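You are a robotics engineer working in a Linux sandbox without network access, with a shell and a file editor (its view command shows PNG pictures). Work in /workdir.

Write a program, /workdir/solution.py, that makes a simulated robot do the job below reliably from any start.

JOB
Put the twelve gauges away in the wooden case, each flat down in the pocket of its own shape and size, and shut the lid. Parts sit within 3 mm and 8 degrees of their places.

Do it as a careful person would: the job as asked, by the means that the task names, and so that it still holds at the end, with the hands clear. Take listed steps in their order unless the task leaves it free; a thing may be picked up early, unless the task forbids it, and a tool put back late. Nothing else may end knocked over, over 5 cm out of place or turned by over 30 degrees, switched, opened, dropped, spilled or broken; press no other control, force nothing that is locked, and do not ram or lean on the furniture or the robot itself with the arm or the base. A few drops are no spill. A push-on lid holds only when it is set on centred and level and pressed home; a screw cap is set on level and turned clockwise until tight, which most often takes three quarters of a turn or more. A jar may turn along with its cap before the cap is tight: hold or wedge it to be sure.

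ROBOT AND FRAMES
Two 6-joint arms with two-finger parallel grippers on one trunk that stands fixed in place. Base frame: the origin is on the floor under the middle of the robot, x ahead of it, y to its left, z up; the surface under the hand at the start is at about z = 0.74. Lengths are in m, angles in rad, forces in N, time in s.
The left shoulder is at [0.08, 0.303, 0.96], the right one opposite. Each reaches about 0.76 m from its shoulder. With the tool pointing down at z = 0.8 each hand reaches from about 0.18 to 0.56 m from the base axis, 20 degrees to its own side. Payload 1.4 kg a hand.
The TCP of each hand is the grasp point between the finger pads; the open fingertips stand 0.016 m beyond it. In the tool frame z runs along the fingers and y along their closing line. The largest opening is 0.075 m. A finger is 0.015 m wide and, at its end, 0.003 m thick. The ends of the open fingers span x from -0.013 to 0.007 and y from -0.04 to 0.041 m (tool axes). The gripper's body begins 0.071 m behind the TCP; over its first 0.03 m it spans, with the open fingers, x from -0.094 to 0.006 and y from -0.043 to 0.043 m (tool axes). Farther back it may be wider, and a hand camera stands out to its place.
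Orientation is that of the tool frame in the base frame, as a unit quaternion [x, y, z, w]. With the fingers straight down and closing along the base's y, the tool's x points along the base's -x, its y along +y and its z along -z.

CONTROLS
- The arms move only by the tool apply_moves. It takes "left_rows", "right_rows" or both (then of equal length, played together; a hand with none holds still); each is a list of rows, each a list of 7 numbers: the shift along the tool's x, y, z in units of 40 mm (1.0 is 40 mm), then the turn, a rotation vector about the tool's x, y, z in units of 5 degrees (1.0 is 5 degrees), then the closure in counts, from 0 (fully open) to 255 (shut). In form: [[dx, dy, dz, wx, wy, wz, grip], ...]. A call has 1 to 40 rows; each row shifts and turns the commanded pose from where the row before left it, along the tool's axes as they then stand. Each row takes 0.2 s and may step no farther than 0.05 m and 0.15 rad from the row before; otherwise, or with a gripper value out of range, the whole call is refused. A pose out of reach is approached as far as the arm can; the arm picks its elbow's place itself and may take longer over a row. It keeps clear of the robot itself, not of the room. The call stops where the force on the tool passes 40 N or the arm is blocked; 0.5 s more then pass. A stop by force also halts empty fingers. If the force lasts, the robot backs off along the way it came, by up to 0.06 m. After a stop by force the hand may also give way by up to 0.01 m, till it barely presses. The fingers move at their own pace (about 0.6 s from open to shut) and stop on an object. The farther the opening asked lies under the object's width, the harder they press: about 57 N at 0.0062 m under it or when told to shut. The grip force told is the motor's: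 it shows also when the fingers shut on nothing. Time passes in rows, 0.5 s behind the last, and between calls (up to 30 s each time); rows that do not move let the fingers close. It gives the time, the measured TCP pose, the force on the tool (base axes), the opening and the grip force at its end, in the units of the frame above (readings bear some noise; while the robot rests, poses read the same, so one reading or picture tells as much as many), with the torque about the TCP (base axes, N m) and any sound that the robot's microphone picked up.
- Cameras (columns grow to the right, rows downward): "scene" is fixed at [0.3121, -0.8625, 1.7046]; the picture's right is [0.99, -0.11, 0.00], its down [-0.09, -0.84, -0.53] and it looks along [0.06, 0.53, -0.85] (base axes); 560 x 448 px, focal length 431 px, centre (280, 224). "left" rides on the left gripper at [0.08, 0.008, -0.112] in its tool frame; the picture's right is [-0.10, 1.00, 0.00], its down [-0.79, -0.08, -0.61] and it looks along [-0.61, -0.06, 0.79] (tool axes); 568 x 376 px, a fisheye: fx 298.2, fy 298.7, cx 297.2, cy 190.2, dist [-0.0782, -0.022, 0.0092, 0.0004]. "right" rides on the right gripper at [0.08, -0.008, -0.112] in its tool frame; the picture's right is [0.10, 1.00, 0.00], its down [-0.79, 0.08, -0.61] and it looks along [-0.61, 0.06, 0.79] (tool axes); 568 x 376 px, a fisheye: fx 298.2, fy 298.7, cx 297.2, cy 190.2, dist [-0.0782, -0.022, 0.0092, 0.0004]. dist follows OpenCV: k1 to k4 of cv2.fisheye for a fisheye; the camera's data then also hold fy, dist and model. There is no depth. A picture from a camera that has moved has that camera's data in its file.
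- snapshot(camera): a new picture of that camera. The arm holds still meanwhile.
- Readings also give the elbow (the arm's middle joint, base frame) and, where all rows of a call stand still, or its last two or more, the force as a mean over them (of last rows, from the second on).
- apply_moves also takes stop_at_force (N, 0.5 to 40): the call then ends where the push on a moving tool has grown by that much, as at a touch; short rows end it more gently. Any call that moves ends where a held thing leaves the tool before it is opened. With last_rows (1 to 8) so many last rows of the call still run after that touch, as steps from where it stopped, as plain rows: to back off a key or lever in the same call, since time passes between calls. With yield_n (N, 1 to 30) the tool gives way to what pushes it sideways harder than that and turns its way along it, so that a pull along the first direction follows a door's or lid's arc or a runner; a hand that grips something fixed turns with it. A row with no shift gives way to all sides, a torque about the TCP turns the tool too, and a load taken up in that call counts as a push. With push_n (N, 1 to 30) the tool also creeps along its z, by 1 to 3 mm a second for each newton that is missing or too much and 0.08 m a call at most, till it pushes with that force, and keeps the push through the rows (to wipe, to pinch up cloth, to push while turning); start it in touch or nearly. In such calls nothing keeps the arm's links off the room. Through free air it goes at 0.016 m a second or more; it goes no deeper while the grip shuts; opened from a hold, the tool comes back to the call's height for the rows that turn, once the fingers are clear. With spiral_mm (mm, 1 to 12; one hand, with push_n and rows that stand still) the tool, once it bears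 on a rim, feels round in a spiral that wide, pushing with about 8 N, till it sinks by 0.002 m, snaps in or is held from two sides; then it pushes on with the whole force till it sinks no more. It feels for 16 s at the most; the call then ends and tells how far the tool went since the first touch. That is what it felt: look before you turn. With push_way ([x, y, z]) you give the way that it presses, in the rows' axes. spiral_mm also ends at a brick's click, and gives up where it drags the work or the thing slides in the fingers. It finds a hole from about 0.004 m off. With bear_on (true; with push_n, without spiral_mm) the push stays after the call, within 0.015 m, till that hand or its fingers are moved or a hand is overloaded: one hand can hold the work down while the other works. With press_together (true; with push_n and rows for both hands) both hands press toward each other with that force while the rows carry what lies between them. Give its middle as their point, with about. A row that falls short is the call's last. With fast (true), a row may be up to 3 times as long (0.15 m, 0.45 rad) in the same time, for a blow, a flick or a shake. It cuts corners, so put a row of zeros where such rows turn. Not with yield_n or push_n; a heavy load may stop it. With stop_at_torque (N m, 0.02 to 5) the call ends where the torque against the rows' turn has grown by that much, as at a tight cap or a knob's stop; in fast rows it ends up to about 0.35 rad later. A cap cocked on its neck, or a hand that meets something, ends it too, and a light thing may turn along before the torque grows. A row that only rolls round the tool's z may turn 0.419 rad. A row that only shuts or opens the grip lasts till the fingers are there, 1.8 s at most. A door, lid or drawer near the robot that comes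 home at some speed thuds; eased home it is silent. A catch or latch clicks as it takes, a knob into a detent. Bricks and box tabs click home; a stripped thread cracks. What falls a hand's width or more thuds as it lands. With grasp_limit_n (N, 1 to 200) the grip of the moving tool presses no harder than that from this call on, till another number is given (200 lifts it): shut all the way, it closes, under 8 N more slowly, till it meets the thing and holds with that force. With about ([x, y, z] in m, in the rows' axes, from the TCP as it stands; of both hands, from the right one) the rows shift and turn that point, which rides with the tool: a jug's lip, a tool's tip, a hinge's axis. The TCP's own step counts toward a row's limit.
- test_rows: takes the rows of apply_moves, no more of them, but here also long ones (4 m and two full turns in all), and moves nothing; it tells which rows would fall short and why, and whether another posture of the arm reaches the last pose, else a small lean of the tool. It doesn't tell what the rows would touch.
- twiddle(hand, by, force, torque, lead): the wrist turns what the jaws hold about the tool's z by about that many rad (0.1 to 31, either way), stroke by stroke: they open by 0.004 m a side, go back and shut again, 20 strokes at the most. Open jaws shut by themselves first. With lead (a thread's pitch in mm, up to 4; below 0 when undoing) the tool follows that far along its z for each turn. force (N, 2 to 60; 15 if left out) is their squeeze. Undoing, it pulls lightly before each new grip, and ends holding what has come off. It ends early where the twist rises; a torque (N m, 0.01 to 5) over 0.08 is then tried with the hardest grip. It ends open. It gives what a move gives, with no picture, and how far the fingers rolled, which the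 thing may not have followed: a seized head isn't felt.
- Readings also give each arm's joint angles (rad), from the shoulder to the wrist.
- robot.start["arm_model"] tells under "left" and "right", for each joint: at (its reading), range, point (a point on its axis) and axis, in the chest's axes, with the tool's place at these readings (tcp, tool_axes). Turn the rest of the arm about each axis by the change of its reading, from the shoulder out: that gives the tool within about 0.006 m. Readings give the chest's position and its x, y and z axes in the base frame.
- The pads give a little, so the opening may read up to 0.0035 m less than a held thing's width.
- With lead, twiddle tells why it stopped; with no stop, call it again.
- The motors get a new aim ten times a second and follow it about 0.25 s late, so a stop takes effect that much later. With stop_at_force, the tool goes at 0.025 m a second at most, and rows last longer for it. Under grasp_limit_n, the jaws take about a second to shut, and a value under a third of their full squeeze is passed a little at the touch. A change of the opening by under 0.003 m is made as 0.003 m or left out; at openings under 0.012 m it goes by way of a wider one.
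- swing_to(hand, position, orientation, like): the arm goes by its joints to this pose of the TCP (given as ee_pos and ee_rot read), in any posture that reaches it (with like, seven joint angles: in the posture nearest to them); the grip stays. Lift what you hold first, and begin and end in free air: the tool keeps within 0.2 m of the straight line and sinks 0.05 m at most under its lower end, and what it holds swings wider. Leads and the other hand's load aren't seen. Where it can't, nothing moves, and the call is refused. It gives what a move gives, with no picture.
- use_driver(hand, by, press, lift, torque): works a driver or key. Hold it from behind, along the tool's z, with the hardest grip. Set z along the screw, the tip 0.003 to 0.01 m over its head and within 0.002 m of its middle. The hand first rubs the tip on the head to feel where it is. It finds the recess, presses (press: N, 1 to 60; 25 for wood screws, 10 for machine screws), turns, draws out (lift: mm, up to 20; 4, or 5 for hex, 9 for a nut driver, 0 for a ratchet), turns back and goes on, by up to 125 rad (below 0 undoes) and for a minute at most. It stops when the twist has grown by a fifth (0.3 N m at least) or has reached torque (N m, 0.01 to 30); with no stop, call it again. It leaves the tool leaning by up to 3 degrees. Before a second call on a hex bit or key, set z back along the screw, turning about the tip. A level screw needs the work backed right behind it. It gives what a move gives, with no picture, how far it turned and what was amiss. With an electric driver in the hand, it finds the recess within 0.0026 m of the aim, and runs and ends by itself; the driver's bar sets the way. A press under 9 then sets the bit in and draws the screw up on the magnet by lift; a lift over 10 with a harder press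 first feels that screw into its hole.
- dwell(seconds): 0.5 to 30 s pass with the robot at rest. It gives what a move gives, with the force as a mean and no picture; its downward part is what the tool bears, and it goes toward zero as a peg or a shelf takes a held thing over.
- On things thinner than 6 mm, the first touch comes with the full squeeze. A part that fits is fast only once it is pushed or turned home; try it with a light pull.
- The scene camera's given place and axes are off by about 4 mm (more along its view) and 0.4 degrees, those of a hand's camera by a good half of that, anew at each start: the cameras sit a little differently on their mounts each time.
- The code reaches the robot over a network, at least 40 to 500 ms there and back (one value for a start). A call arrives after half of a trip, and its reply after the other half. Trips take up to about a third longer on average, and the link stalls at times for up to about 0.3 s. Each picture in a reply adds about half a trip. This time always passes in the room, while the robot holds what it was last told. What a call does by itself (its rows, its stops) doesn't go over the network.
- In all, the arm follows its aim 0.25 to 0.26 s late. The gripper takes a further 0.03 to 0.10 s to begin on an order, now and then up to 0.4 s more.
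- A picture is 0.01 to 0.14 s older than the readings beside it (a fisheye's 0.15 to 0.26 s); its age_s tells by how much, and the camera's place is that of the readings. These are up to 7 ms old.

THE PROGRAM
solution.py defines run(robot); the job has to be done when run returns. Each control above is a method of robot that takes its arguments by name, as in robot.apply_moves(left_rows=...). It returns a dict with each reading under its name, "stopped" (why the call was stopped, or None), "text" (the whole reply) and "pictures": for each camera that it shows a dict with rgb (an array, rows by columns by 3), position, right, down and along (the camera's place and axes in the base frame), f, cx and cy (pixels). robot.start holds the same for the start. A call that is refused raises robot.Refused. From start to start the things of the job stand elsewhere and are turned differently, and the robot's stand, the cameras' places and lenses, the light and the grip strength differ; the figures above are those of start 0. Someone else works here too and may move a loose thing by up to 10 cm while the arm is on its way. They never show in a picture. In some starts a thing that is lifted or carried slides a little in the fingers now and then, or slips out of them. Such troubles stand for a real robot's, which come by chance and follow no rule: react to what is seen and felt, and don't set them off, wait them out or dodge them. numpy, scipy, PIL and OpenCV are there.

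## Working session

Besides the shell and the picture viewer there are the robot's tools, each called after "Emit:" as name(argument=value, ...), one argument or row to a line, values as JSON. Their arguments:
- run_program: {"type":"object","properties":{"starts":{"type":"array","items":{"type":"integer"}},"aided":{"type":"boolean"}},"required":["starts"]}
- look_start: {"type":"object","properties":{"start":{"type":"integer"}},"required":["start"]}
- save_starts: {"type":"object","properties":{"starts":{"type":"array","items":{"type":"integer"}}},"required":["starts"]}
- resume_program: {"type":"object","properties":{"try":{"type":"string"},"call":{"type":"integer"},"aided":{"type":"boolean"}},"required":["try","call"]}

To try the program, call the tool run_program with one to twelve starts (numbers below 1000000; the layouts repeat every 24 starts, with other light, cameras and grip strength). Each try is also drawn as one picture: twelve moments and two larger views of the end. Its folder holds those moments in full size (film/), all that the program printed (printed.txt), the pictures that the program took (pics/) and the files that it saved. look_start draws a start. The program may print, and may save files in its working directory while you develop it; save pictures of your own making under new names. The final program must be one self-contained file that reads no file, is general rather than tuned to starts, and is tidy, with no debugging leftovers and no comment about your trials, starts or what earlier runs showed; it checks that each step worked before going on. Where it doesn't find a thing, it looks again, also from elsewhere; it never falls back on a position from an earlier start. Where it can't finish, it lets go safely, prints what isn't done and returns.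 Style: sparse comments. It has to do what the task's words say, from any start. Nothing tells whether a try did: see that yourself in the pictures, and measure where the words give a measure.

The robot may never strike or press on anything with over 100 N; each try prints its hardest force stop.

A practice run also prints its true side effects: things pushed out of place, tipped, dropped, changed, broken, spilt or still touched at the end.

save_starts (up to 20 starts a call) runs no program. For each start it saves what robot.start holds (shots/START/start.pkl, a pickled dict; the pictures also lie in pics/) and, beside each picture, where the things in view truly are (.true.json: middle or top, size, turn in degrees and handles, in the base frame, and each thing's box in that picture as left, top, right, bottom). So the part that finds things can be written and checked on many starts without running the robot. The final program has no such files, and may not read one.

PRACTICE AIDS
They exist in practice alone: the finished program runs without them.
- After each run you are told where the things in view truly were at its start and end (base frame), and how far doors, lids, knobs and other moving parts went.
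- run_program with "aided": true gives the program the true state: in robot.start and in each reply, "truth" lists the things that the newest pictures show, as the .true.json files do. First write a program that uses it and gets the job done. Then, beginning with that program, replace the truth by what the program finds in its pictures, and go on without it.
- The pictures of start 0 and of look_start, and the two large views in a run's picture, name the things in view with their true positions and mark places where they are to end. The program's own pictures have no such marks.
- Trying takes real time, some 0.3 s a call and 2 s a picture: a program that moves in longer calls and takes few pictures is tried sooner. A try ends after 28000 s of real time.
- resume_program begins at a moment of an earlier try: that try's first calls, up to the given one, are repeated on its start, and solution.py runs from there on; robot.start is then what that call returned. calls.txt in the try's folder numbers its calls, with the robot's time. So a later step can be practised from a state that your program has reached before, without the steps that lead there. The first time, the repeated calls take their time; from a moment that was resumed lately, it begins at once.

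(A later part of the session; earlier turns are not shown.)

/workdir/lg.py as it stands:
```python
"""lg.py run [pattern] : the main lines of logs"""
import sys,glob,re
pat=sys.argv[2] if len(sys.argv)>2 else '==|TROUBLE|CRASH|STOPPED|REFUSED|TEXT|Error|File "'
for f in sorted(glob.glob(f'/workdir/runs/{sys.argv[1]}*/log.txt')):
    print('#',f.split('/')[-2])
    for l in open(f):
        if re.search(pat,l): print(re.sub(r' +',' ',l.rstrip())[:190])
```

Emit:
run_program(
  starts=[119,167,191,158,159,165,166,144,149,152,155,162],
  aided=true,
)

```text
start 119: the program ran to its end; ended at 1650 s after 746 calls; force stops 1, the hardest at 40 N; side effects: none; picture: runs/024_start119/film.png
truly, at the start (base frame, m): gauge case middle [0.455, -0.088, 0.756], turned -89.0 degrees; long gauge block middle [0.627, 0.39, 0.752], turned 13.0 degrees; medium gauge block middle [0.737, -0.168, 0.752], turned 10.0 degrees; short gauge block middle [0.334, 0.168, 0.752], turned 44.0 degrees; vee block middle [0.46, -0.392, 0.754], turned 77.0 degrees; large ring gauge middle [0.626, -0.409, 0.752], turned 137.0 degrees; medium ring gauge middle [0.434, 0.277, 0.752], turned 117.0 degrees; small ring gauge middle [0.407, -0.545, 0.752], turned 49.0 degrees; hexagon gauge middle [0.391, 0.406, 0.752], turned -152.0 degrees; angle gauge middle [0.356, -0.4, 0.752], turned 69.0 degrees; large master sphere middle [0.531, 0.195, 0.773], turned 154.0 degrees; medium master sphere middle [0.719, 0.113, 0.757], turned 117.0 degrees; small master sphere middle [0.553, 0.37, 0.754], turned 140.0 degrees; sphere rest middle [0.541, 0.209, 0.746], turned -106.0 degrees; gauge case lid middle [0.626, -0.084, 0.863], turned to 112.0 degrees (shut 0.0, open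 112.0)
truly, at the end (base frame, m): gauge case middle [0.434, -0.079, 0.756], turned -97.0 degrees; long gauge block middle [0.38, 0.037, 0.772], turned -97.0 degrees; medium gauge block middle [0.737, -0.168, 0.752], turned 10.0 degrees; short gauge block middle [0.36, -0.114, 0.772], turned 83.0 degrees; vee block middle [0.356, -0.186, 0.774], turned -97.0 degrees; large ring gauge middle [0.443, 0.033, 0.772], turned -171.0 degrees; medium ring gauge middle [0.433, -0.053, 0.772], turned -41.0 degrees; small ring gauge middle [0.423, -0.124, 0.772], turned 102.0 degrees; hexagon gauge middle [0.419, -0.194, 0.772], turned 83.0 degrees; angle gauge middle [0.484, -0.202, 0.772], turned -97.0 degrees; large master sphere middle [0.516, 0.024, 0.78], turned -5.0 degrees; medium master sphere middle [0.506, -0.053, 0.778], turned -53.0 degrees; small master sphere middle [0.498, -0.123, 0.776], turned 3.0 degrees; gauge case lid middle [0.433, -0.079, 0.798], turned to -0.0 degrees (shut 0.0, open 112.0); sphere rest middle [0.541, 0.209, 0.746], turned -106.0 degrees
truly, parts that move: gauge case lid turns from 0 (shut) to 112 (open) degrees: 112 at the start, -0 to 112 on the way, -0 at the end
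Not done: the medium gauge block is not in its pocket

start 167: the program ran to its end; ended at 1031 s after 485 calls; force stops 0; side effects: none; picture: runs/024_start167/film.png
truly, at the start (base frame, m): gauge case middle [0.455, -0.088, 0.756], turned -89.0 degrees; long gauge block middle [0.627, 0.39, 0.752], turned 13.0 degrees; medium gauge block middle [0.737, -0.168, 0.752], turned 10.0 degrees; short gauge block middle [0.334, 0.168, 0.752], turned 44.0 degrees; vee block middle [0.46, -0.393, 0.754], turned 77.0 degrees; large ring gauge middle [0.625, -0.41, 0.752], turned 137.0 degrees; medium ring gauge middle [0.434, 0.277, 0.752], turned 117.0 degrees; small ring gauge middle [0.407, -0.545, 0.752], turned 49.0 degrees; hexagon gauge middle [0.391, 0.406, 0.752], turned -152.0 degrees; angle gauge middle [0.356, -0.4, 0.752], turned 69.0 degrees; large master sphere middle [0.532, 0.195, 0.773], turned 154.0 degrees; medium master sphere middle [0.719, 0.113, 0.757], turned 117.0 degrees; small master sphere middle [0.553, 0.369, 0.754], turned 140.0 degrees; gauge case lid middle [0.626, -0.085, 0.863], turned to 112.0 degrees (shut 0.0, open 112.0); sphere rest middle [0.541, 0.209, 0.746], turned -106.0 degrees
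truly, at the end (base frame, m): gauge case middle [0.431, -0.078, 0.756], turned -98.0 degrees; long gauge block middle [0.379, 0.038, 0.772], turned -98.0 degrees; medium gauge block middle [0.737, -0.168, 0.752], turned 10.0 degrees; short gauge block middle [0.358, -0.113, 0.772], turned 82.0 degrees; vee block middle [0.351, -0.185, 0.774], turned -98.0 degrees; large ring gauge middle [0.442, 0.034, 0.772], turned -171.0 degrees; medium ring gauge middle [0.431, -0.052, 0.772], turned 153.0 degrees; small ring gauge middle [0.42, -0.124, 0.772], turned 101.0 degrees; hexagon gauge middle [0.415, -0.193, 0.772], turned 142.0 degrees; angle gauge middle [0.481, -0.202, 0.772], turned -98.0 degrees; large master sphere middle [0.513, 0.024, 0.78], turned -6.0 degrees; medium master sphere middle [0.503, -0.051, 0.778], turned -49.0 degrees; small master sphere middle [0.495, -0.125, 0.776], turned 20.0 degrees; sphere rest middle [0.541, 0.209, 0.746], turned -106.0 degrees; gauge case lid middle [0.431, -0.078, 0.798], turned to -0.0 degrees (shut 0.0, open 112.0)
truly, parts that move: gauge case lid turns from 0 (shut) to 112 (open) degrees: 112 at the start, 0 to 112 on the way, -0 at the end
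Not done: the medium gauge block is not in its pocket

start 191: the program ran to its end; ended at 1410 s after 562 calls; force stops 0; side effects: none; picture: runs/024_start191/film.png
truly, at the start (base frame, m): gauge case middle [0.455, -0.088, 0.756], turned -89.0 degrees; long gauge block middle [0.627, 0.39, 0.752], turned 13.0 degrees; medium gauge block middle [0.737, -0.168, 0.752], turned 10.0 degrees; short gauge block middle [0.334, 0.168, 0.752], turned 44.0 degrees; vee block middle [0.46, -0.393, 0.754], turned 77.0 degrees; large ring gauge middle [0.625, -0.41, 0.752], turned 137.0 degrees; medium ring gauge middle [0.434, 0.277, 0.752], turned 117.0 degrees; small ring gauge middle [0.407, -0.545, 0.752], turned 49.0 degrees; hexagon gauge middle [0.391, 0.406, 0.752], turned -152.0 degrees; angle gauge middle [0.356, -0.4, 0.752], turned 69.0 degrees; large master sphere middle [0.532, 0.195, 0.773], turned 154.0 degrees; medium master sphere middle [0.719, 0.113, 0.757], turned 117.0 degrees; small master sphere middle [0.553, 0.369, 0.754], turned 140.0 degrees; sphere rest middle [0.541, 0.209, 0.746], turned -106.0 degrees; gauge case lid middle [0.626, -0.085, 0.863], turned to 112.0 degrees (shut 0.0, open 112.0)
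truly, at the end (base frame, m): gauge case middle [0.435, -0.081, 0.756], turned -97.0 degrees; long gauge block middle [0.38, 0.035, 0.772], turned -97.0 degrees; medium gauge block middle [0.737, -0.168, 0.752], turned 10.0 degrees; short gauge block middle [0.362, -0.118, 0.772], turned 83.0 degrees; vee block middle [0.357, -0.189, 0.774], turned -97.0 degrees; large ring gauge middle [0.443, 0.032, 0.772], turned -174.0 degrees; medium ring gauge middle [0.433, -0.054, 0.772], turned -25.0 degrees; small ring gauge middle [0.425, -0.125, 0.772], turned 101.0 degrees; hexagon gauge middle [0.422, -0.196, 0.772], turned 143.0 degrees; angle gauge middle [0.487, -0.204, 0.772], turned -96.0 degrees; large master sphere middle [0.516, 0.022, 0.78], turned 42.0 degrees; medium master sphere middle [0.506, -0.052, 0.778], turned -50.0 degrees; small master sphere middle [0.499, -0.125, 0.776], turned 6.0 degrees; gauge case lid middle [0.434, -0.08, 0.798], turned to -0.0 degrees (shut 0.0, open 112.0); sphere rest middle [0.541, 0.209, 0.746], turned -106.0 degrees
truly, parts that move: gauge case lid turns from 0 (shut) to 112 (open) degrees: 112 at the start, -0 to 112 on the way, -0 at the end
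Not done: the medium gauge block is not in its pocket

start 158: the program ran to its end; ended at 1455 s after 620 calls; force stops 0; side effects: none; picture: runs/024_start158/film.png
truly, at the start (base frame, m): gauge case middle [0.485, -0.11, 0.756], turned -171.0 degrees; long gauge block middle [0.302, 0.36, 0.752], turned 29.0 degrees; medium gauge block middle [0.295, -0.298, 0.752], turned -143.0 degrees; short gauge block middle [0.173, 0.191, 0.752], turned -158.0 degrees; vee block middle [0.205, -0.249, 0.754], turned 162.0 degrees; large ring gauge middle [0.249, -0.463, 0.752], turned 81.0 degrees; medium ring gauge middle [0.341, 0.276, 0.752], turned 177.0 degrees; small ring gauge middle [0.3, -0.378, 0.752], turned -28.0 degrees; hexagon gauge middle [0.246, 0.277, 0.752], turned 44.0 degrees; angle gauge middle [0.372, -0.29, 0.752], turned 34.0 degrees; large master sphere middle [0.44, 0.402, 0.761], turned 91.0 degrees; medium master sphere middle [0.23, 0.116, 0.757], turned -77.0 degrees; small master sphere middle [0.49, 0.096, 0.754], turned 82.0 degrees; gauge case lid middle [0.512, -0.279, 0.863], turned to 112.0 degrees (shut 0.0, open 112.0); sphere rest middle [0.43, 0.266, 0.746], turned -90.0 degrees
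truly, at the end (base frame, m): gauge case middle [0.485, -0.11, 0.756], turned -171.0 degrees; long gauge block middle [0.581, -0.025, 0.772], turned -171.0 degrees; medium gauge block middle [0.496, -0.039, 0.772], turned 9.0 degrees; short gauge block middle [0.43, -0.05, 0.772], turned -171.0 degrees; vee block middle [0.36, -0.066, 0.774], turned -171.0 degrees; large ring gauge middle [0.595, -0.086, 0.772], turned 90.0 degrees; medium ring gauge middle [0.51, -0.101, 0.772], turned -144.0 degrees; small ring gauge middle [0.439, -0.112, 0.772], turned -32.0 degrees; hexagon gauge middle [0.37, -0.128, 0.772], turned -51.0 degrees; angle gauge middle [0.38, -0.193, 0.772], turned -170.0 degrees; large master sphere middle [0.605, -0.16, 0.78], turned 99.0 degrees; medium master sphere middle [0.531, -0.17, 0.778], turned -23.0 degrees; small master sphere middle [0.461, -0.183, 0.776], turned 114.0 degrees; sphere rest middle [0.43, 0.266, 0.746], turned -90.0 degrees; gauge case lid middle [0.485, -0.109, 0.798], turned to -0.0 degrees (shut 0.0, open 112.0)
truly, parts that move: gauge case lid turns from 0 (shut) to 112 (open) degrees: 112 at the start, -0 to 112 on the way, -0 at the end
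All twelve gauges are in their pockets and the lid is shut.

start 159: the program ran to its end; ended at 1519 s after 678 calls; force stops 0; side effects: none; picture: runs/024_start159/film.png
truly, at the start (base frame, m): gauge case middle [0.54, -0.149, 0.756], turned -76.0 degrees; long gauge block middle [0.341, 0.07, 0.752], turned 133.0 degrees; medium gauge block middle [0.558, -0.44, 0.752], turned 180.0 degrees; short gauge block middle [0.499, 0.255, 0.752], turned -19.0 degrees; vee block middle [0.334, -0.105, 0.754], turned 23.0 degrees; large ring gauge middle [0.337, -0.511, 0.752], turned 161.0 degrees; medium ring gauge middle [0.336, -0.022, 0.752], turned 21.0 degrees; small ring gauge middle [0.53, -0.56, 0.752], turned -108.0 degrees; hexagon gauge middle [0.354, 0.181, 0.752], turned -66.0 degrees; angle gauge middle [0.349, -0.257, 0.752], turned -150.0 degrees; large master sphere middle [0.64, 0.297, 0.761], turned 75.0 degrees; medium master sphere middle [0.737, 0.174, 0.757], turned 121.0 degrees; small master sphere middle [0.479, 0.081, 0.754], turned -96.0 degrees; sphere rest middle [0.58, 0.166, 0.746], turned -90.0 degrees; gauge case lid middle [0.706, -0.109, 0.863], turned to 112.0 degrees (shut 0.0, open 112.0)
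truly, at the end (base frame, m): gauge case middle [0.569, -0.141, 0.756], turned -82.0 degrees; long gauge block middle [0.485, -0.045, 0.772], turned -82.0 degrees; medium gauge block middle [0.498, -0.129, 0.772], turned 98.0 degrees; short gauge block middle [0.507, -0.196, 0.772], turned 98.0 degrees; vee block middle [0.521, -0.265, 0.774], turned -82.0 degrees; large ring gauge middle [0.548, -0.031, 0.772], turned 1.0 degrees; medium ring gauge middle [0.56, -0.117, 0.772], turned 117.0 degrees; small ring gauge middle [0.571, -0.187, 0.772], turned 142.0 degrees; hexagon gauge middle [0.585, -0.256, 0.772], turned -82.0 degrees; angle gauge middle [0.651, -0.246, 0.772], turned -82.0 degrees; large master sphere middle [0.621, -0.022, 0.78], turned 54.0 degrees; medium master sphere middle [0.63, -0.095, 0.778], turned 47.0 degrees; small master sphere middle [0.642, -0.168, 0.776], turned -129.0 degrees
truly, parts that move: gauge case lid turns from 0 (shut) to 112 (open) degrees: 112 at the start, -0 to 112 on the way, -0 at the end
All twelve gauges are in their pockets and the lid is shut.

start 165: the program ran to its end; ended at 1224 s after 578 calls; force stops 0; side effects: none; picture: runs/024_start165/film.png
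truly, at the start (base frame, m): gauge case middle [0.634, -0.007, 0.756], turned 175.0 degrees; long gauge block middle [0.393, 0.223, 0.752], turned 4.0 degrees; medium gauge block middle [0.53, -0.173, 0.752], turned 145.0 degrees; short gauge block middle [0.393, 0.291, 0.752], turned 15.0 degrees; vee block middle [0.456, -0.346, 0.754], turned -52.0 degrees; large ring gauge middle [0.605, -0.339, 0.752], turned -176.0 degrees; medium ring gauge middle [0.547, 0.431, 0.752], turned -99.0 degrees; small ring gauge middle [0.329, -0.271, 0.752], turned -161.0 degrees; hexagon gauge middle [0.337, 0.362, 0.752], turned -177.0 degrees; angle gauge middle [0.333, -0.153, 0.752], turned -23.0 degrees; large master sphere middle [0.48, 0.316, 0.761], turned 97.0 degrees; medium master sphere middle [0.473, 0.392, 0.757], turned -25.0 degrees; small master sphere middle [0.334, 0.155, 0.754], turned -37.0 degrees; gauge case lid middle [0.619, -0.177, 0.863], turned to 112.0 degrees (shut 0.0, open 112.0); display unit middle [0.467, 0.812, 0.762], turned -94.0 degrees
truly, at the end (base frame, m): gauge case middle [0.623, -0.003, 0.756], turned 174.0 degrees; long gauge block middle [0.738, 0.053, 0.772], turned -6.0 degrees; medium gauge block middle [0.652, 0.063, 0.772], turned 174.0 degrees; short gauge block middle [0.586, 0.07, 0.772], turned -6.0 degrees; vee block middle [0.515, 0.073, 0.774], turned 174.0 degrees; large ring gauge middle [0.735, -0.009, 0.772], turned -155.0 degrees; medium ring gauge middle [0.65, 0.0, 0.772], turned -165.0 degrees; small ring gauge middle [0.578, 0.007, 0.772], turned -63.0 degrees; hexagon gauge middle [0.508, 0.01, 0.772], turned -66.0 degrees; angle gauge middle [0.501, -0.056, 0.772], turned 174.0 degrees; large master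 sphere middle [0.727, -0.082, 0.78], turned 44.0 degrees; medium master sphere middle [0.652, -0.075, 0.778], turned -140.0 degrees; small master sphere middle [0.581, -0.066, 0.776], turned -60.0 degrees
truly, parts that move: gauge case lid turns from 0 (shut) to 112 (open) degrees: 112 at the start, -0 to 112 on the way, -0 at the end
All twelve gauges are in their pockets and the lid is shut.

start 166: the program ran to its end; ended at 1574 s after 649 calls; force stops 0; side effects: none; picture: runs/024_start166/film.png
truly, at the start (base frame, m): gauge case middle [0.419, -0.117, 0.756], turned -90.0 degrees; long gauge block middle [0.246, 0.057, 0.752], turned -23.0 degrees; medium gauge block middle [0.619, -0.219, 0.752], turned 92.0 degrees; short gauge block middle [0.652, -0.019, 0.752], turned 93.0 degrees; vee block middle [0.31, -0.454, 0.754], turned 73.0 degrees; large ring gauge middle [0.251, -0.339, 0.752], turned 137.0 degrees; medium ring gauge middle [0.229, 0.209, 0.752], turned -107.0 degrees; small ring gauge middle [0.27, -0.526, 0.752], turned -34.0 degrees; hexagon gauge middle [0.338, 0.345, 0.752], turned -96.0 degrees; angle gauge middle [0.252, -0.244, 0.752], turned -132.0 degrees; large master sphere middle [0.316, 0.254, 0.761], turned 150.0 degrees; medium master sphere middle [0.353, 0.168, 0.757], turned -112.0 degrees; small master sphere middle [0.401, 0.237, 0.754], turned -114.0 degrees; sphere rest middle [0.48, 0.216, 0.746], turned -90.0 degrees; gauge case lid middle [0.59, -0.117, 0.863], turned to 112.0 degrees (shut 0.0, open 112.0)
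truly, at the end (base frame, m): gauge case middle [0.418, -0.114, 0.756], turned -91.0 degrees; long gauge block middle [0.353, -0.005, 0.772], turned -91.0 degrees; medium gauge block middle [0.35, -0.091, 0.772], turned -91.0 degrees; short gauge block middle [0.349, -0.158, 0.772], turned -91.0 degrees; vee block middle [0.351, -0.229, 0.774], turned 89.0 degrees; large ring gauge middle [0.416, -0.002, 0.772], turned -89.0 degrees; medium ring gauge middle [0.414, -0.089, 0.772], turned 132.0 degrees; small ring gauge middle [0.412, -0.16, 0.772], turned 54.0 degrees; hexagon gauge middle [0.416, -0.23, 0.772], turned -151.0 degrees; angle gauge middle [0.481, -0.231, 0.772], turned -91.0 degrees; large master sphere middle [0.488, -0.003, 0.78], turned 28.0 degrees; medium master sphere middle [0.486, -0.08, 0.778], turned -52.0 degrees; small master sphere middle [0.486, -0.151, 0.776], turned -65.0 degrees; gauge case lid middle [0.417, -0.114, 0.798], turned to -0.0 degrees (shut 0.0, open 112.0); sphere rest middle [0.48, 0.216, 0.746], turned -90.0 degrees
truly, parts that move: gauge case lid turns from 0 (shut) to 112 (open) degrees: 112 at the start, -0 to 112 on the way, -0 at the end
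All twelve gauges are in their pockets and the lid is shut.

start 144: the program ran to its end; ended at 1237 s after 539 calls; force stops 0; side effects: none; picture: runs/024_start144/film.png
truly, at the start (base frame, m): gauge case middle [0.394, -0.386, 0.756], turned 161.0 degrees; long gauge block middle [0.415, -0.064, 0.752], turned -124.0 degrees; medium gauge block middle [0.12, -0.607, 0.752], turned 128.0 degrees; short gauge block middle [0.56, 0.006, 0.752], turned -168.0 degrees; vee block middle [0.108, -0.5, 0.754], turned -165.0 degrees; large ring gauge middle [0.198, -0.547, 0.752], turned -127.0 degrees; medium ring gauge middle [0.524, -0.091, 0.752], turned -133.0 degrees; small ring gauge middle [0.245, -0.63, 0.752], turned -146.0 degrees; hexagon gauge middle [0.48, -0.003, 0.752], turned 150.0 degrees; angle gauge middle [0.309, -0.696, 0.752], turned -56.0 degrees; large master sphere middle [0.708, -0.003, 0.761], turned -1.0 degrees; medium master sphere middle [0.51, -0.138, 0.757], turned -14.0 degrees; small master sphere middle [0.738, -0.181, 0.754], turned -3.0 degrees; gauge case lid middle [0.341, -0.544, 0.865], turned to 109.9 degrees (shut 0.0, open 112.0)
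truly, at the end (base frame, m): gauge case middle [0.394, -0.385, 0.756], turned 161.0 degrees; long gauge block middle [0.518, -0.356, 0.772], turned -18.0 degrees; medium gauge block middle [0.437, -0.328, 0.772], turned 162.0 degrees; short gauge block middle [0.373, -0.306, 0.772], turned 161.0 degrees; vee block middle [0.305, -0.288, 0.774], turned -18.0 degrees; large ring gauge middle [0.502, -0.416, 0.772], turned -146.0 degrees; medium ring gauge middle [0.421, -0.389, 0.772], turned 103.0 degrees; small ring gauge middle [0.352, -0.366, 0.772], turned -119.0 degrees; hexagon gauge middle [0.284, -0.348, 0.772], turned -139.0 degrees; angle gauge middle [0.263, -0.411, 0.772], turned 161.0 degrees; large master sphere middle [0.478, -0.485, 0.78], turned -31.0 degrees; medium master sphere middle [0.407, -0.461, 0.778], turned -59.0 degrees; small master sphere middle [0.34, -0.439, 0.776], turned -82.0 degrees; gauge case lid middle [0.395, -0.385, 0.798], turned to -0.0 degrees (shut 0.0, open 112.0)
truly, parts that move: gauge case lid turns from 0 (shut) to 112 (open) degrees: 109.9 at the start, -0 to 112 on the way, -0 at the end
All twelve gauges are in their pockets and the lid is shut.

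start 149: the program ran to its end; ended at 1004 s after 452 calls; force stops 0; side effects: none; picture: runs/024_start149/film.png
truly, at the start (base frame, m): gauge case middle [0.569, 0.0, 0.756], turned -8.0 degrees; long gauge block middle [0.27, 0.262, 0.752], turned 102.0 degrees; medium gauge block middle [0.317, -0.305, 0.752], turned 84.0 degrees; short gauge block middle [0.375, 0.336, 0.752], turned 43.0 degrees; vee block middle [0.309, 0.048, 0.754], turned 21.0 degrees; large ring gauge middle [0.516, -0.223, 0.752], turned -56.0 degrees; medium ring gauge middle [0.308, 0.437, 0.752], turned -41.0 degrees; small ring gauge middle [0.539, -0.303, 0.752], turned 117.0 degrees; hexagon gauge middle [0.399, 0.194, 0.752], turned -93.0 degrees; angle gauge middle [0.292, -0.071, 0.752], turned 49.0 degrees; large master sphere middle [0.657, 0.24, 0.773], turned 123.0 degrees; medium master sphere middle [0.539, 0.423, 0.757], turned 91.0 degrees; small master sphere middle [0.551, 0.335, 0.754], turned 40.0 degrees; gauge case lid middle [0.594, 0.169, 0.863], turned to 112.0 degrees (shut 0.0, open 112.0); sphere rest middle [0.637, 0.236, 0.746], turned -82.0 degrees
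truly, at the end (base frame, m): gauge case middle [0.569, 0.0, 0.756], turned -8.0 degrees; long gauge block middle [0.452, -0.052, 0.772], turned 172.0 degrees; medium gauge block middle [0.537, -0.064, 0.772], turned -8.0 degrees; short gauge block middle [0.604, -0.074, 0.772], turned 172.0 degrees; vee block middle [0.674, -0.081, 0.774], turned -8.0 degrees; large ring gauge middle [0.457, 0.011, 0.772], turned -44.0 degrees; medium ring gauge middle [0.542, -0.001, 0.772], turned -109.0 degrees; small ring gauge middle [0.614, -0.012, 0.772], turned 139.0 degrees; hexagon gauge middle [0.684, -0.017, 0.772], turned -68.0 degrees; angle gauge middle [0.694, 0.047, 0.772], turned -8.0 degrees; large master sphere middle [0.469, 0.083, 0.78], turned 128.0 degrees; medium master sphere middle [0.544, 0.073, 0.778], turned -49.0 degrees; small master sphere middle [0.613, 0.063, 0.776], turned -92.0 degrees
truly, parts that move: gauge case lid turns from 0 (shut) to 112 (open) degrees: 112 at the start, -0 to 112 on the way, -0 at the end
All twelve gauges are in their pockets and the lid is shut.

start 152: the program ran to its end; ended at 1182 s after 497 calls; force stops 0; side effects: none; picture: runs/024_start152/film.png
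truly, at the start (base frame, m): gauge case middle [0.441, -0.092, 0.756], turned -171.0 degrees; long gauge block middle [0.65, 0.174, 0.752], turned 67.0 degrees; medium gauge block middle [0.451, -0.42, 0.752], turned 15.0 degrees; short gauge block middle [0.338, 0.274, 0.752], turned -168.0 degrees; vee block middle [0.665, -0.287, 0.754], turned 16.0 degrees; large ring gauge middle [0.467, -0.315, 0.752], turned 160.0 degrees; medium ring gauge middle [0.337, 0.211, 0.752], turned -163.0 degrees; small ring gauge middle [0.353, -0.322, 0.752], turned 29.0 degrees; hexagon gauge middle [0.653, 0.353, 0.752], turned -73.0 degrees; angle gauge middle [0.643, -0.371, 0.752], turned 22.0 degrees; large master sphere middle [0.453, 0.441, 0.761], turned -109.0 degrees; medium master sphere middle [0.273, 0.384, 0.757], turned -145.0 degrees; small master sphere middle [0.385, 0.367, 0.754], turned 91.0 degrees; gauge case lid middle [0.468, -0.261, 0.863], turned to 112.0 degrees (shut 0.0, open 112.0); sphere rest middle [0.53, 0.266, 0.746], turned -90.0 degrees
truly, at the end (base frame, m): gauge case middle [0.442, -0.092, 0.756], turned -171.0 degrees; long gauge block middle [0.538, -0.008, 0.772], turned 9.0 degrees; medium gauge block middle [0.453, -0.021, 0.772], turned -171.0 degrees; short gauge block middle [0.386, -0.031, 0.772], turned -171.0 degrees; vee block middle [0.318, -0.046, 0.774], turned 9.0 degrees; large ring gauge middle [0.552, -0.069, 0.772], turned 139.0 degrees; medium ring gauge middle [0.466, -0.083, 0.772], turned -63.0 degrees; small ring gauge middle [0.395, -0.094, 0.772], turned -33.0 degrees; hexagon gauge middle [0.327, -0.11, 0.772], turned -171.0 degrees; angle gauge middle [0.337, -0.175, 0.772], turned -171.0 degrees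; large master sphere middle [0.562, -0.143, 0.78], turned -144.0 degrees; medium master sphere middle [0.489, -0.153, 0.778], turned 158.0 degrees; small master sphere middle [0.416, -0.166, 0.776], turned 152.0 degrees; sphere rest middle [0.53, 0.266, 0.746], turned -90.0 degrees; gauge case lid middle [0.441, -0.091, 0.798], turned to -0.0 degrees (shut 0.0, open 112.0)
truly, parts that move: gauge case lid turns from 0 (shut) to 112 (open) degrees: 112 at the start, -0 to 112 on the way, -0 at the end
All twelve gauges are in their pockets and the lid is shut.

start 155: the program ran to its end; ended at 1251 s after 568 calls; force stops 2, the hardest at 40 N; side effects: none; picture: runs/024_start155/film.png
truly, at the start (base frame, m): gauge case middle [0.381, -0.102, 0.756], turned -83.0 degrees; long gauge block middle [0.289, 0.244, 0.752], turned 114.0 degrees; medium gauge block middle [0.348, -0.336, 0.752], turned 51.0 degrees; short gauge block middle [0.408, 0.12, 0.752], turned -175.0 degrees; vee block middle [0.404, -0.443, 0.754], turned 32.0 degrees; large ring gauge middle [0.672, -0.369, 0.752], turned -88.0 degrees; medium ring gauge middle [0.416, 0.233, 0.752], turned 53.0 degrees; small ring gauge middle [0.582, -0.152, 0.752], turned 16.0 degrees; hexagon gauge middle [0.636, 0.286, 0.752], turned 178.0 degrees; angle gauge middle [0.274, -0.393, 0.752], turned -93.0 degrees; large master sphere middle [0.294, 0.128, 0.761], turned -74.0 degrees; medium master sphere middle [0.616, 0.034, 0.757], turned -153.0 degrees; small master sphere middle [0.476, 0.338, 0.754], turned -72.0 degrees; sphere rest middle [0.53, 0.216, 0.746], turned -90.0 degrees; gauge case lid middle [0.551, -0.082, 0.863], turned to 112.0 degrees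 (shut 0.0, open 112.0)
truly, at the end (base frame, m): gauge case middle [0.381, -0.102, 0.756], turned -83.0 degrees; long gauge block middle [0.301, -0.003, 0.772], turned 97.0 degrees; medium gauge block middle [0.311, -0.088, 0.772], turned -83.0 degrees; short gauge block middle [0.319, -0.154, 0.772], turned 97.0 degrees; vee block middle [0.331, -0.225, 0.774], turned 98.0 degrees; large ring gauge middle [0.362, 0.009, 0.772], turned -36.0 degrees; medium ring gauge middle [0.373, -0.076, 0.772], turned -90.0 degrees; small ring gauge middle [0.381, -0.148, 0.772], turned -156.0 degrees; hexagon gauge middle [0.395, -0.217, 0.772], turned 96.0 degrees; angle gauge middle [0.46, -0.209, 0.772], turned -83.0 degrees; large master sphere middle [0.437, 0.018, 0.78], turned -53.0 degrees; medium master sphere middle [0.444, -0.057, 0.778], turned 131.0 degrees; small master sphere middle [0.454, -0.129, 0.776], turned 123.0 degrees; gauge case lid middle [0.38, -0.102, 0.798], turned to -0.0 degrees (shut 0.0, open 112.0); sphere rest middle [0.53, 0.216, 0.746], turned -90.0 degrees
truly, parts that move: gauge case lid turns from 0 (shut) to 112 (open) degrees: 112 at the start, -0 to 112 on the way, -0 at the end
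All twelve gauges are in their pockets and the lid is shut.

start 162: the program ran to its end; ended at 893 s after 402 calls; force stops 0; side effects: none; picture: runs/024_start162/film.png
truly, at the start (base frame, m): gauge case middle [0.465, 0.061, 0.756], turned -81.0 degrees; long gauge block middle [0.456, 0.343, 0.752], turned -3.0 degrees; medium gauge block middle [0.486, -0.279, 0.752], turned -13.0 degrees; short gauge block middle [0.35, 0.528, 0.752], turned 73.0 degrees; vee block middle [0.398, -0.214, 0.754], turned -127.0 degrees; large ring gauge middle [0.598, -0.205, 0.752], turned 21.0 degrees; medium ring gauge middle [0.341, 0.433, 0.752], turned 156.0 degrees; small ring gauge middle [0.508, -0.202, 0.752], turned -102.0 degrees; hexagon gauge middle [0.542, 0.5, 0.752], turned 75.0 degrees; angle gauge middle [0.358, -0.366, 0.752], turned 111.0 degrees; large master sphere middle [0.365, 0.292, 0.761], turned 105.0 degrees; medium master sphere middle [0.504, 0.351, 0.757], turned -51.0 degrees; small master sphere middle [0.409, 0.498, 0.754], turned -64.0 degrees; sphere rest middle [0.565, 0.344, 0.746], turned -103.0 degrees; gauge case lid middle [0.634, 0.089, 0.863], turned to 112.0 degrees (shut 0.0, open 112.0)
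truly, at the end (base frame, m): gauge case middle [0.465, 0.061, 0.756], turned -81.0 degrees; long gauge block middle [0.38, 0.157, 0.772], turned -81.0 degrees; medium gauge block middle [0.394, 0.072, 0.772], turned 99.0 degrees; short gauge block middle [0.405, 0.006, 0.772], turned -81.0 degrees; vee block middle [0.42, -0.065, 0.774], turned -80.0 degrees; large ring gauge middle [0.441, 0.17, 0.772], turned 65.0 degrees; medium ring gauge middle [0.456, 0.085, 0.772], turned 31.0 degrees; small ring gauge middle [0.467, 0.015, 0.772], turned 72.0 degrees; hexagon gauge middle [0.484, -0.054, 0.772], turned -141.0 degrees; angle gauge middle [0.549, -0.042, 0.772], turned -81.0 degrees; large master sphere middle [0.514, 0.184, 0.78], turned 9.0 degrees; medium master sphere middle [0.527, 0.107, 0.778], turned -169.0 degrees; small master sphere middle [0.538, 0.037, 0.776], turned 126.0 degrees; sphere rest middle [0.565, 0.344, 0.746], turned -103.0 degrees; gauge case lid middle [0.464, 0.061, 0.798], turned to -0.0 degrees (shut 0.0, open 112.0)
truly, parts that move: gauge case lid turns from 0 (shut) to 112 (open) degrees: 112 at the start, -0 to 112 on the way, -0 at the end
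All twelve gauges are in their pockets and the lid is shut.
```

```bash
cd /workdir; for s in 119 167 191; do echo "--- $s"; python3 lg.py 024_start$s | sed 's/cpu .*extra [0-9]*//' | cut -c1-150; done
```

```text
--- 119
# 024_start119
 12.9 == prepare [ -0.4 -20. -200. ] 
 12.9 == slide right [152. -64. -2.4] 6 3 expect [ -0.8 -20.3 -190.1] goal [ -0.4 -20. -200. ]
 60.6 == lid right [112. 45.8] 0.05 [ -0. -223.5 14. ]
 108.6 == lid right [46.9 0. ] 0.05 [ 0. -229. 16.5]
 152.7 == medium gauge block right tilt 52 cost 16.3 [ 380. -300.] 
 162.5 STOPPED call 61 stopped in row 27 (right hand): the arm was blocked; the commanded pose is now the measured one
 163.4 TROUBLE stopped in row 27 (right hand): the arm was blocked; the commanded pos @prepare>clear_the_way>transfer>pick>take>look_from>go>travel>se
 164.2 == prepare [ -9.2 -22. -148.9] 
 164.2 == medium gauge block right tilt 52 cost 16.8 [340. 260.] 
 219.9 TROUBLE the hand does not get to its place @prepare>clear_the_way>transfer>pick>take>close_in
 224.1 == prepare [ -9.2 -22. -148.9]  !mgb 20mm 1deg
 224.1 == medium gauge block right tilt 52 cost 19.9 [340. 260.]  !mgb 20mm 1deg
 238.5 TROUBLE the medium gauge block is not where it was @prepare>clear_the_way>transfer>pick>take
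 242.0 == prepare [ -9.2 -22. -148.9] 
 242.0 == medium gauge block right tilt 52 cost 23.7 [340. 280.] 
 293.1 STOPPED call 120 stopped in row 10 (right hand): the force on the tool passed its limit at 40 N (the readings are from after the stop); the com
 293.9 TROUBLE stopped in row 10 (right hand): the force on the tool passed its limit @prepare>clear_the_way>transfer>pick>take>close_in>approach>send
 297.2 == prepare [ -9.2 -22. -148.9]  !mgb 23mm 2deg
 297.2 == lid right [ 0. 112.] 0.05 [ -0. -229. 16.5]
 356.9 == angle gauge right tilt -24 cost 2.8 None  !mgb 23mm 2deg
 485.3 == medium ring gauge left tilt -16 cost 2.3 None  !mgb 22mm 2deg
 638.8 TROUBLE the medium ring gauge does not go into its pocket @<lambda>>stow>transfer>insert
 667.5 == medium ring gauge left tilt -20 cost 3.2 None  !mgb 22mm 2deg
 716.2 == large ring gauge right tilt 28 cost 6.0 None  !mgb 22mm 2deg
 758.7 TROUBLE the hand does not get to its place @<lambda>>stow>transfer>pick>take>close_in
 763.3 STOPPED call 327 stopped in row 12 (right hand): the arm was blocked; the commanded pose is now the measured one
 764.1 TROUBLE stopped in row 12 (right hand): the arm was blocked; the commanded pos @recover>back_off>slide>follow>send
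 764.9 == large ring gauge right tilt 36 cost 8.5 None  !mgb 22mm 2deg !lrg 30mm 0deg
 768.5 TROUBLE the large ring gauge is not where it was @<lambda>>stow>transfer>pick>take
 770.0 == small ring gauge right tilt -12 cost 2.3 None 
 814.3 == hexagon gauge left tilt 32 cost 6.6 None 
 846.3 STOPPED call 371 stopped in row 8 (left hand): the held thing left the tool; the commanded pose is now the measured one
 846.3 TEXT heard: thud
 847.1 TROUBLE stopped in row 8 (left hand): the held thing left the tool; the comman @<lambda>>stow>transfer>insert>carry_to>go>travel>send
 851.8 == seek hexagon gauge False
 857.3 == seek hexagon gauge False
 857.3 == hexagon gauge left tilt 32 cost 8.2 None 
 907.0 == short gauge block left tilt 4 cost 3.3 None 
 959.2 == long gauge block left tilt 20 cost 4.8 None 
1007.0 == vee block right tilt -16 cost 2.3 None 
1065.7 == small master sphere left tilt 0 cost 4.2 None 
1125.6 == medium master sphere left tilt 0 cost 3.9 None 
1192.5 == large master sphere left tilt 0 cost 1.0 None 
1258.0 == large ring gauge right tilt 28 cost 7.7 None 
1289.3 TEXT right hand out of reach, approached as far as the arm can: row 1 (row 1: the arm is stretched; short by 0.02 m and 0.017 rad)
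1290.2 TROUBLE out of reach @<lambda>>stow>transfer>pick>take>close_in>approach>send
1294.6 == large ring gauge right tilt 32 cost 11.2 [360. 180.]  !lrg 19mm 0deg
1299.1 TROUBLE the large ring gauge is not where it was @<lambda>>stow>transfer>pick>take
1300.3 == large ring gauge right tilt 36 cost 8.5 None 
1344.7 == prepare [ -9.5 -21.7 -148.2] 
1344.7 == lid right [112. 45.8] 0.05 [ -0. -223.5 14. ]
1374.7 TROUBLE something holds the hand up @prepare>clear_the_way>swing>stroke>close_in
1376.3 == prepare [ -9.8 -21.5 -148.9] 
1376.3 == lid left [111.1 45.5] 0.05 [ 0. -223.5 14. ]
1423.7 == lid right [45.8 0. ] 0.05 [ 0. -229. 16.5]
1465.3 == medium gauge block right tilt 52 cost 18.2 [ 380. -300.] 
1473.8 STOPPED call 664 stopped in row 26 (right hand): the arm was blocked; the commanded pose is now the measured one
1474.6 TROUBLE stopped in row 26 (right hand): the arm was blocked; the commanded pos @prepare>clear_the_way>transfer>pick>take>look_from>go>travel>se
1475.4 == prepare [ -10.7 -21.5 -149.8] 
1475.4 == medium gauge block right tilt 52 cost 22.5 [360. 220.] 
1519.8 TROUBLE the hand does not get to its place @prepare>clear_the_way>transfer>pick>take>close_in
1523.5 == prepare [ -10.7 -21.5 -149.8]  !mgb 21mm 2deg
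1523.5 == lid right [ 0. 112.] 0.05 [ -0. -229. 16.5]
1564.6 == prepare [ -9.9 -21.4 -148.8]  !mgb 21mm 1deg
1564.6 == lid right [111.1 45.4] 0.05 [ -0. -223.5 14. ]
1599.5 == lid right [47.2 0. ] 0.05 [ 0. -229. 16.5]
1649.5 == end 11 -0.06384737415340652  !mgb 21mm 1deg
--- 167
# 024_start167
 22.2 == prepare [ -0.4 -20. -200. ] 
 22.2 == slide right [152. -64. -2.4] 6 3 expect [ -0.8 -20.3 -190.3] goal [ -0.4 -20. -200. ]
 65.2 == lid right [112. 45.8] 0.05 [ -0. -223.5 14. ]
 106.8 == lid right [47. 0.] 0.05 [ 0. -229. 16.5]
 151.2 == medium gauge block right tilt 52 cost 17.3 [ 340. -500.] 
 197.9 TROUBLE something holds the hand up @prepare>clear_the_way>transfer>pick>take>close_in
 202.0 == prepare [ -10.3 -23.6 -161.5]  !mgb 30mm 3deg
 202.0 == lid right [ 0. 112.] 0.05 [ 0. -229. 16.5]
 254.5 == angle gauge right tilt -24 cost 2.8 None  !mgb 30mm 3deg
 318.2 == medium ring gauge left tilt -16 cost 2.3 None  !mgb 30mm 3deg
 364.9 == large ring gauge right tilt 28 cost 6.1 None  !mgb 30mm 3deg
 418.1 == small ring gauge right tilt -12 cost 2.3 None  !mgb 30mm 3deg
 462.6 == hexagon gauge left tilt 28 cost 6.4 None  !mgb 30mm 3deg
 576.8 == short gauge block left tilt 4 cost 3.2 None  !mgb 30mm 3deg
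 621.7 == long gauge block left tilt 20 cost 4.9 None  !mgb 30mm 3deg
 673.3 == vee block right tilt -16 cost 2.3 None  !mgb 30mm 3deg
 726.5 == small master sphere left tilt 0 cost 4.2 None  !mgb 30mm 3deg
 795.3 == medium master sphere left tilt 0 cost 4.1 None  !mgb 30mm 3deg
 854.7 == large master sphere left tilt 0 cost 1.0 None  !mgb 30mm 3deg
 865.1 TROUBLE the large master sphere is not to be seen @<lambda>>stow>transfer>pick>take
 871.9 == seek large master sphere (np.float64(1.0), array([ 1.4, -0.6, -1.1]))
 871.9 == large master sphere left tilt 0 cost 2.8 None  !mgb 30mm 3deg
 938.1 == prepare [ -10.3 -23.5 -163.7]  !mgb 30mm 3deg
 938.1 == prepare [ -10.3 -23.5 -163.7]  !mgb 30mm 3deg
 938.1 == lid right [111.8 45.7] 0.05 [ -0. -223.5 14. ]
 984.6 == lid right [48. 0.] 0.05 [ 0. -229. 16.5]
1030.6 == end 11 0.013936913982935813  !mgb 30mm 3deg
--- 191
# 024_start191
 70.5 == prepare [ -0.4 -20. -200. ]  !lms 13mm 0deg
 70.5 == slide right [152. -64. -2.4] 6 3 expect [ -0.8 -20.3 -190.2] goal [ -0.4 -20. -200. ]
 124.4 == lid right [112. 45.8] 0.05 [ -0. -223.5 14. ]
 175.4 == lid right [46.3 0. ] 0.05 [ 0. -229. 16.5]
 227.5 == medium gauge block right tilt 52 cost 16.0 [340. 260.]  !lms 13mm 0deg
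 237.7 STOPPED call 83 stopped in row 25 (right hand): the arm was blocked; the commanded pose is now the measured one
 238.8 TROUBLE stopped in row 25 (right hand): the arm was blocked; the commanded pos @prepare>clear_the_way>transfer>pick>take>look_from>go>travel>se
 239.9 == prepare [ -7.5 -20.3 -139.3]  !lms 13mm 0deg
 239.9 == medium gauge block right tilt 52 cost 16.9 [ 340. -500.]  !lms 13mm 0deg
 301.0 TROUBLE the hand does not get to its place @prepare>clear_the_way>transfer>pick>take>close_in
 305.7 == prepare [ -7.5 -20.3 -139.3]  !mgb 16mm 0deg !lms 13mm 0deg
 305.7 == medium gauge block right tilt 52 cost 19.3 [340. 260.]  !mgb 16mm 0deg !lms 13mm 0deg
 369.3 TROUBLE the hand does not get to its place @prepare>clear_the_way>transfer>pick>take>close_in
 374.5 == prepare [ -7.5 -20.3 -139.3]  !mgb 21mm 0deg !lms 13mm 0deg
 374.5 == lid right [ 0. 112.] 0.05 [ -0. -229. 16.5]
 434.0 == small ring gauge right tilt -12 cost 2.3 None  !mgb 21mm 0deg !lms 14mm 0deg
 496.2 == angle gauge right tilt -24 cost 2.7 None  !mgb 21mm 0deg !lms 14mm 0deg
 553.7 == medium ring gauge left tilt -16 cost 2.3 None  !mgb 21mm 0deg !lms 14mm 0deg
 613.6 == hexagon gauge left tilt 32 cost 6.6 None  !mgb 21mm 0deg !lms 14mm 0deg
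 701.9 == large ring gauge right tilt 28 cost 6.0 None  !mgb 21mm 0deg !lms 14mm 0deg
 736.7 STOPPED call 281 stopped in row 8 (right hand): the held thing left the tool; the commanded pose is now the measured one
 737.7 TROUBLE stopped in row 8 (right hand): the held thing left the tool; the comma @<lambda>>stow>transfer>pick>take>follow>send
 744.2 == seek large ring gauge (np.float64(1.0), array([1.4, 2.4, 2.1]))
 744.2 == large ring gauge right tilt 28 cost 7.3 None  !mgb 21mm 0deg !lms 14mm 0deg
 813.6 == long gauge block left tilt 20 cost 4.8 None  !mgb 21mm 0deg !lms 14mm 0deg
 884.2 == short gauge block left tilt 8 cost 3.4 None  !mgb 21mm 0deg !lms 14mm 0deg
 944.4 == vee block right tilt -16 cost 2.3 None  !mgb 21mm 0deg !lms 14mm 0deg
1016.1 == small master sphere left tilt 0 cost 4.3 None  !mgb 21mm 0deg !lms 14mm 0deg
1105.9 == medium master sphere left tilt 0 cost 3.9 None  !mgb 21mm 0deg !lms 14mm 0deg
1189.0 == large master sphere left tilt 0 cost 2.4 None  !mgb 21mm 0deg !lms 14mm 0deg
1206.8 TROUBLE the large master sphere is not to be seen @<lambda>>stow>transfer>pick>take
1213.5 == seek large master sphere (np.float64(1.0), array([-1.3, 0.1, -0.7]))
1213.5 == large master sphere left tilt 0 cost 1.8 None  !mgb 21mm 0deg
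1305.9 == prepare [ -7.9 -20.2 -138.8]  !mgb 21mm 0deg
1305.9 == prepare [ -7.9 -20.2 -138.8]  !mgb 21mm 0deg
1305.9 == lid right [110.5 45.2] 0.05 [ -0. -223.5 14. ]
1354.2 == lid right [47.7 0. ] 0.05 [ 0. -229. 16.5]
1409.6 == end 11 -0.08898807312759398  !mgb 20mm 0deg
```

```bash
cd /workdir && for s in 158 159 165 166 144 149 152 155 162; do echo "--- $s"; grep -h "TROUBLE\|STOPPED\|TEXT\|REFUSED\|slide" runs/024_start$s/log.txt | cut -c1-170; done
```

```text
--- 158
 760.1 TROUBLE the short gauge block is turned another way @<lambda>>stow>transfer>pick>take
--- 159
  27.1 == slide right [152.  -64.   -3.5] 0 3 expect [  -8.7  -17.7 -208. ] goal [   0.    0. -400.]
  75.8 == slide right [-108.   -93.    -2.8] 6 4 expect [   7.9   31.2 -196.9] goal [  10.    26.9 -222.7]
 121.6 == slide right [152.  -64.   -2.4] 6 2 expect [  9.3 -13.2 -86.2] goal [  8.  -10.  -75.8]
 146.1 STOPPED call 67 stopped in row 6 (right hand): the arm was blocked; the commanded pose is now the measured one
 151.7 STOPPED call 70 stopped in row 5 (right hand): the arm was blocked; the commanded pose is now the measured one
 176.2 TROUBLE the case has not come any nearer to its goal @prepare>stroke
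 217.1 STOPPED call 94 stopped in row 40 (right hand): the held thing left the tool; the commanded pose is now the measured one
 218.0 TROUBLE stopped in row 40 (right hand): the held thing left the tool; the comm @<lambda>>stow>transfer>set_down>carry_to>go>travel>send
 250.9 STOPPED call 111 stopped in row 7 (right hand): the held thing left the tool; the commanded pose is now the measured one
 251.8 TROUBLE stopped in row 7 (right hand): the held thing left the tool; the comma @<lambda>>stow>transfer>pick>take>follow>send
 337.2 == slide right [150.    0.   -2.1] 13 6 expect [-13.2  32.5 379.8] goal [ -8.9  21.2 430.7]
 449.4 TEXT left hand out of reach, approached as far as the arm can: row 1 (row 1: the arm is stretched; short by 0.012 m and 0.017 rad)
 450.4 TROUBLE out of reach @<lambda>>stow>transfer>pick>take>close_in>approach>send
 737.8 TROUBLE the medium ring gauge does not go into its pocket @<lambda>>stow>transfer>insert
--- 165
 198.4 == slide left [116.  -93.   -2.1] 13 12 expect [117.5 -22.8 382.5] goal [122.8 -23.7 400. ]
 526.8 == slide left [ 45.  -93.   -1.2] 25 13 expect [ -97.8   68.7 -384.4] goal [ -97.4   68.4 -382.9]
 548.1 STOPPED call 242 stopped in row 9 (left hand): the arm was blocked; the commanded pose is now the measured one
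 552.7 STOPPED call 244 stopped in row 14 (left hand): the arm was blocked; the commanded pose is now the measured one
 557.2 STOPPED call 246 stopped in row 13 (left hand): the arm was blocked; the commanded pose is now the measured one
 561.4 STOPPED call 248 stopped in row 12 (left hand): the arm was blocked; the commanded pose is now the measured one
 568.5 == slide left [ 45.  -93.   -1.2] 25 7 expect [ -58.   30. -202.] goal [ -58.    30.  -202.2]
 585.9 STOPPED call 266 stopped in row 8 (left hand): the arm was blocked; the commanded pose is now the measured one
 590.5 STOPPED call 268 stopped in row 14 (left hand): the arm was blocked; the commanded pose is now the measured one
 594.8 STOPPED call 270 stopped in row 12 (left hand): the arm was blocked; the commanded pose is now the measured one
 599.0 STOPPED call 272 stopped in row 12 (left hand): the arm was blocked; the commanded pose is now the measured one
 724.9 TEXT right hand out of reach, approached as far as the arm can: row 8 (row 8: the arm can't take that pose from this posture; short by 0.009 m and 0.035 rad)
 725.7 TROUBLE out of reach @<lambda>>stow>transfer>insert>lower>approach>send
 950.8 TROUBLE the hexagon gauge is not where it was @<lambda>>stow>transfer>pick>take
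1216.2 TEXT heard: thud
--- 166
 379.6 == slide right [-22.  -93.   -2.4] 6 5 expect [ 32.3 -36.3 182.9] goal [ 35.4 -39.7 200.2]
 692.0 == slide right [-22.  -93.   -2.4] 6 5 expect [ -18.    40.9 -232.7] goal [ -17.2   39.1 -222.9]
--- 144
 797.3 STOPPED call 349 stopped in row 6 (right hand): the held thing left the tool; the commanded pose is now the measured one
 798.2 TROUBLE stopped in row 6 (right hand): the held thing left the tool; the comma @<lambda>>stow>transfer>pick>take>follow>send
--- 149
--- 152
 602.6 STOPPED call 240 stopped in row 7 (right hand): the held thing left the tool; the commanded pose is now the measured one
 603.5 TROUBLE stopped in row 7 (right hand): the held thing left the tool; the comma @<lambda>>stow>transfer>pick>take>follow>send
--- 155
 407.2 STOPPED call 168 stopped in row 8 (left hand): the held thing left the tool; the commanded pose is now the measured one
 408.1 TROUBLE stopped in row 8 (left hand): the held thing left the tool; the comman @<lambda>>stow>transfer>pick>take>follow>send
 481.2 STOPPED call 206 stopped in row 6 (left hand): the held thing left the tool; the commanded pose is now the measured one
 482.1 TROUBLE stopped in row 6 (left hand): the held thing left the tool; the comman @<lambda>>stow>transfer>pick>take>follow>send
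 683.0 STOPPED call 307 stopped in row 7 (right hand): the held thing left the tool; the commanded pose is now the measured one
 683.9 TROUBLE stopped in row 7 (right hand): the held thing left the tool; the comma @<lambda>>stow>transfer>insert>carry_to>go>travel>send
 838.6 STOPPED call 381 stopped in row 7 (right hand): the held thing left the tool; the commanded pose is now the measured one
 839.5 TROUBLE stopped in row 7 (right hand): the held thing left the tool; the comma @<lambda>>stow>transfer>pick>take>follow>send
1030.5 TROUBLE the medium master sphere is not where it was @<lambda>>stow>transfer>pick>take
1056.4 STOPPED call 479 stopped in row 8 (left hand): the force on the tool passed its limit at 40 N (the readings are from after the stop); the commanded pose is now the
1057.2 TROUBLE stopped in row 8 (left hand): the force on the tool passed its limit a @<lambda>>stow>transfer>pick>take>close_in>approach>send
1138.9 STOPPED call 517 stopped in row 9 (left hand): the force on the tool passed its limit at 40 N (the readings are from after the stop); the commanded pose is now the
1144.6 TROUBLE something holds the hand up @<lambda>>swing>stroke>close_in
--- 162
  41.3 TROUBLE the angle gauge is not where it was @<lambda>>stow>transfer>pick>take
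```

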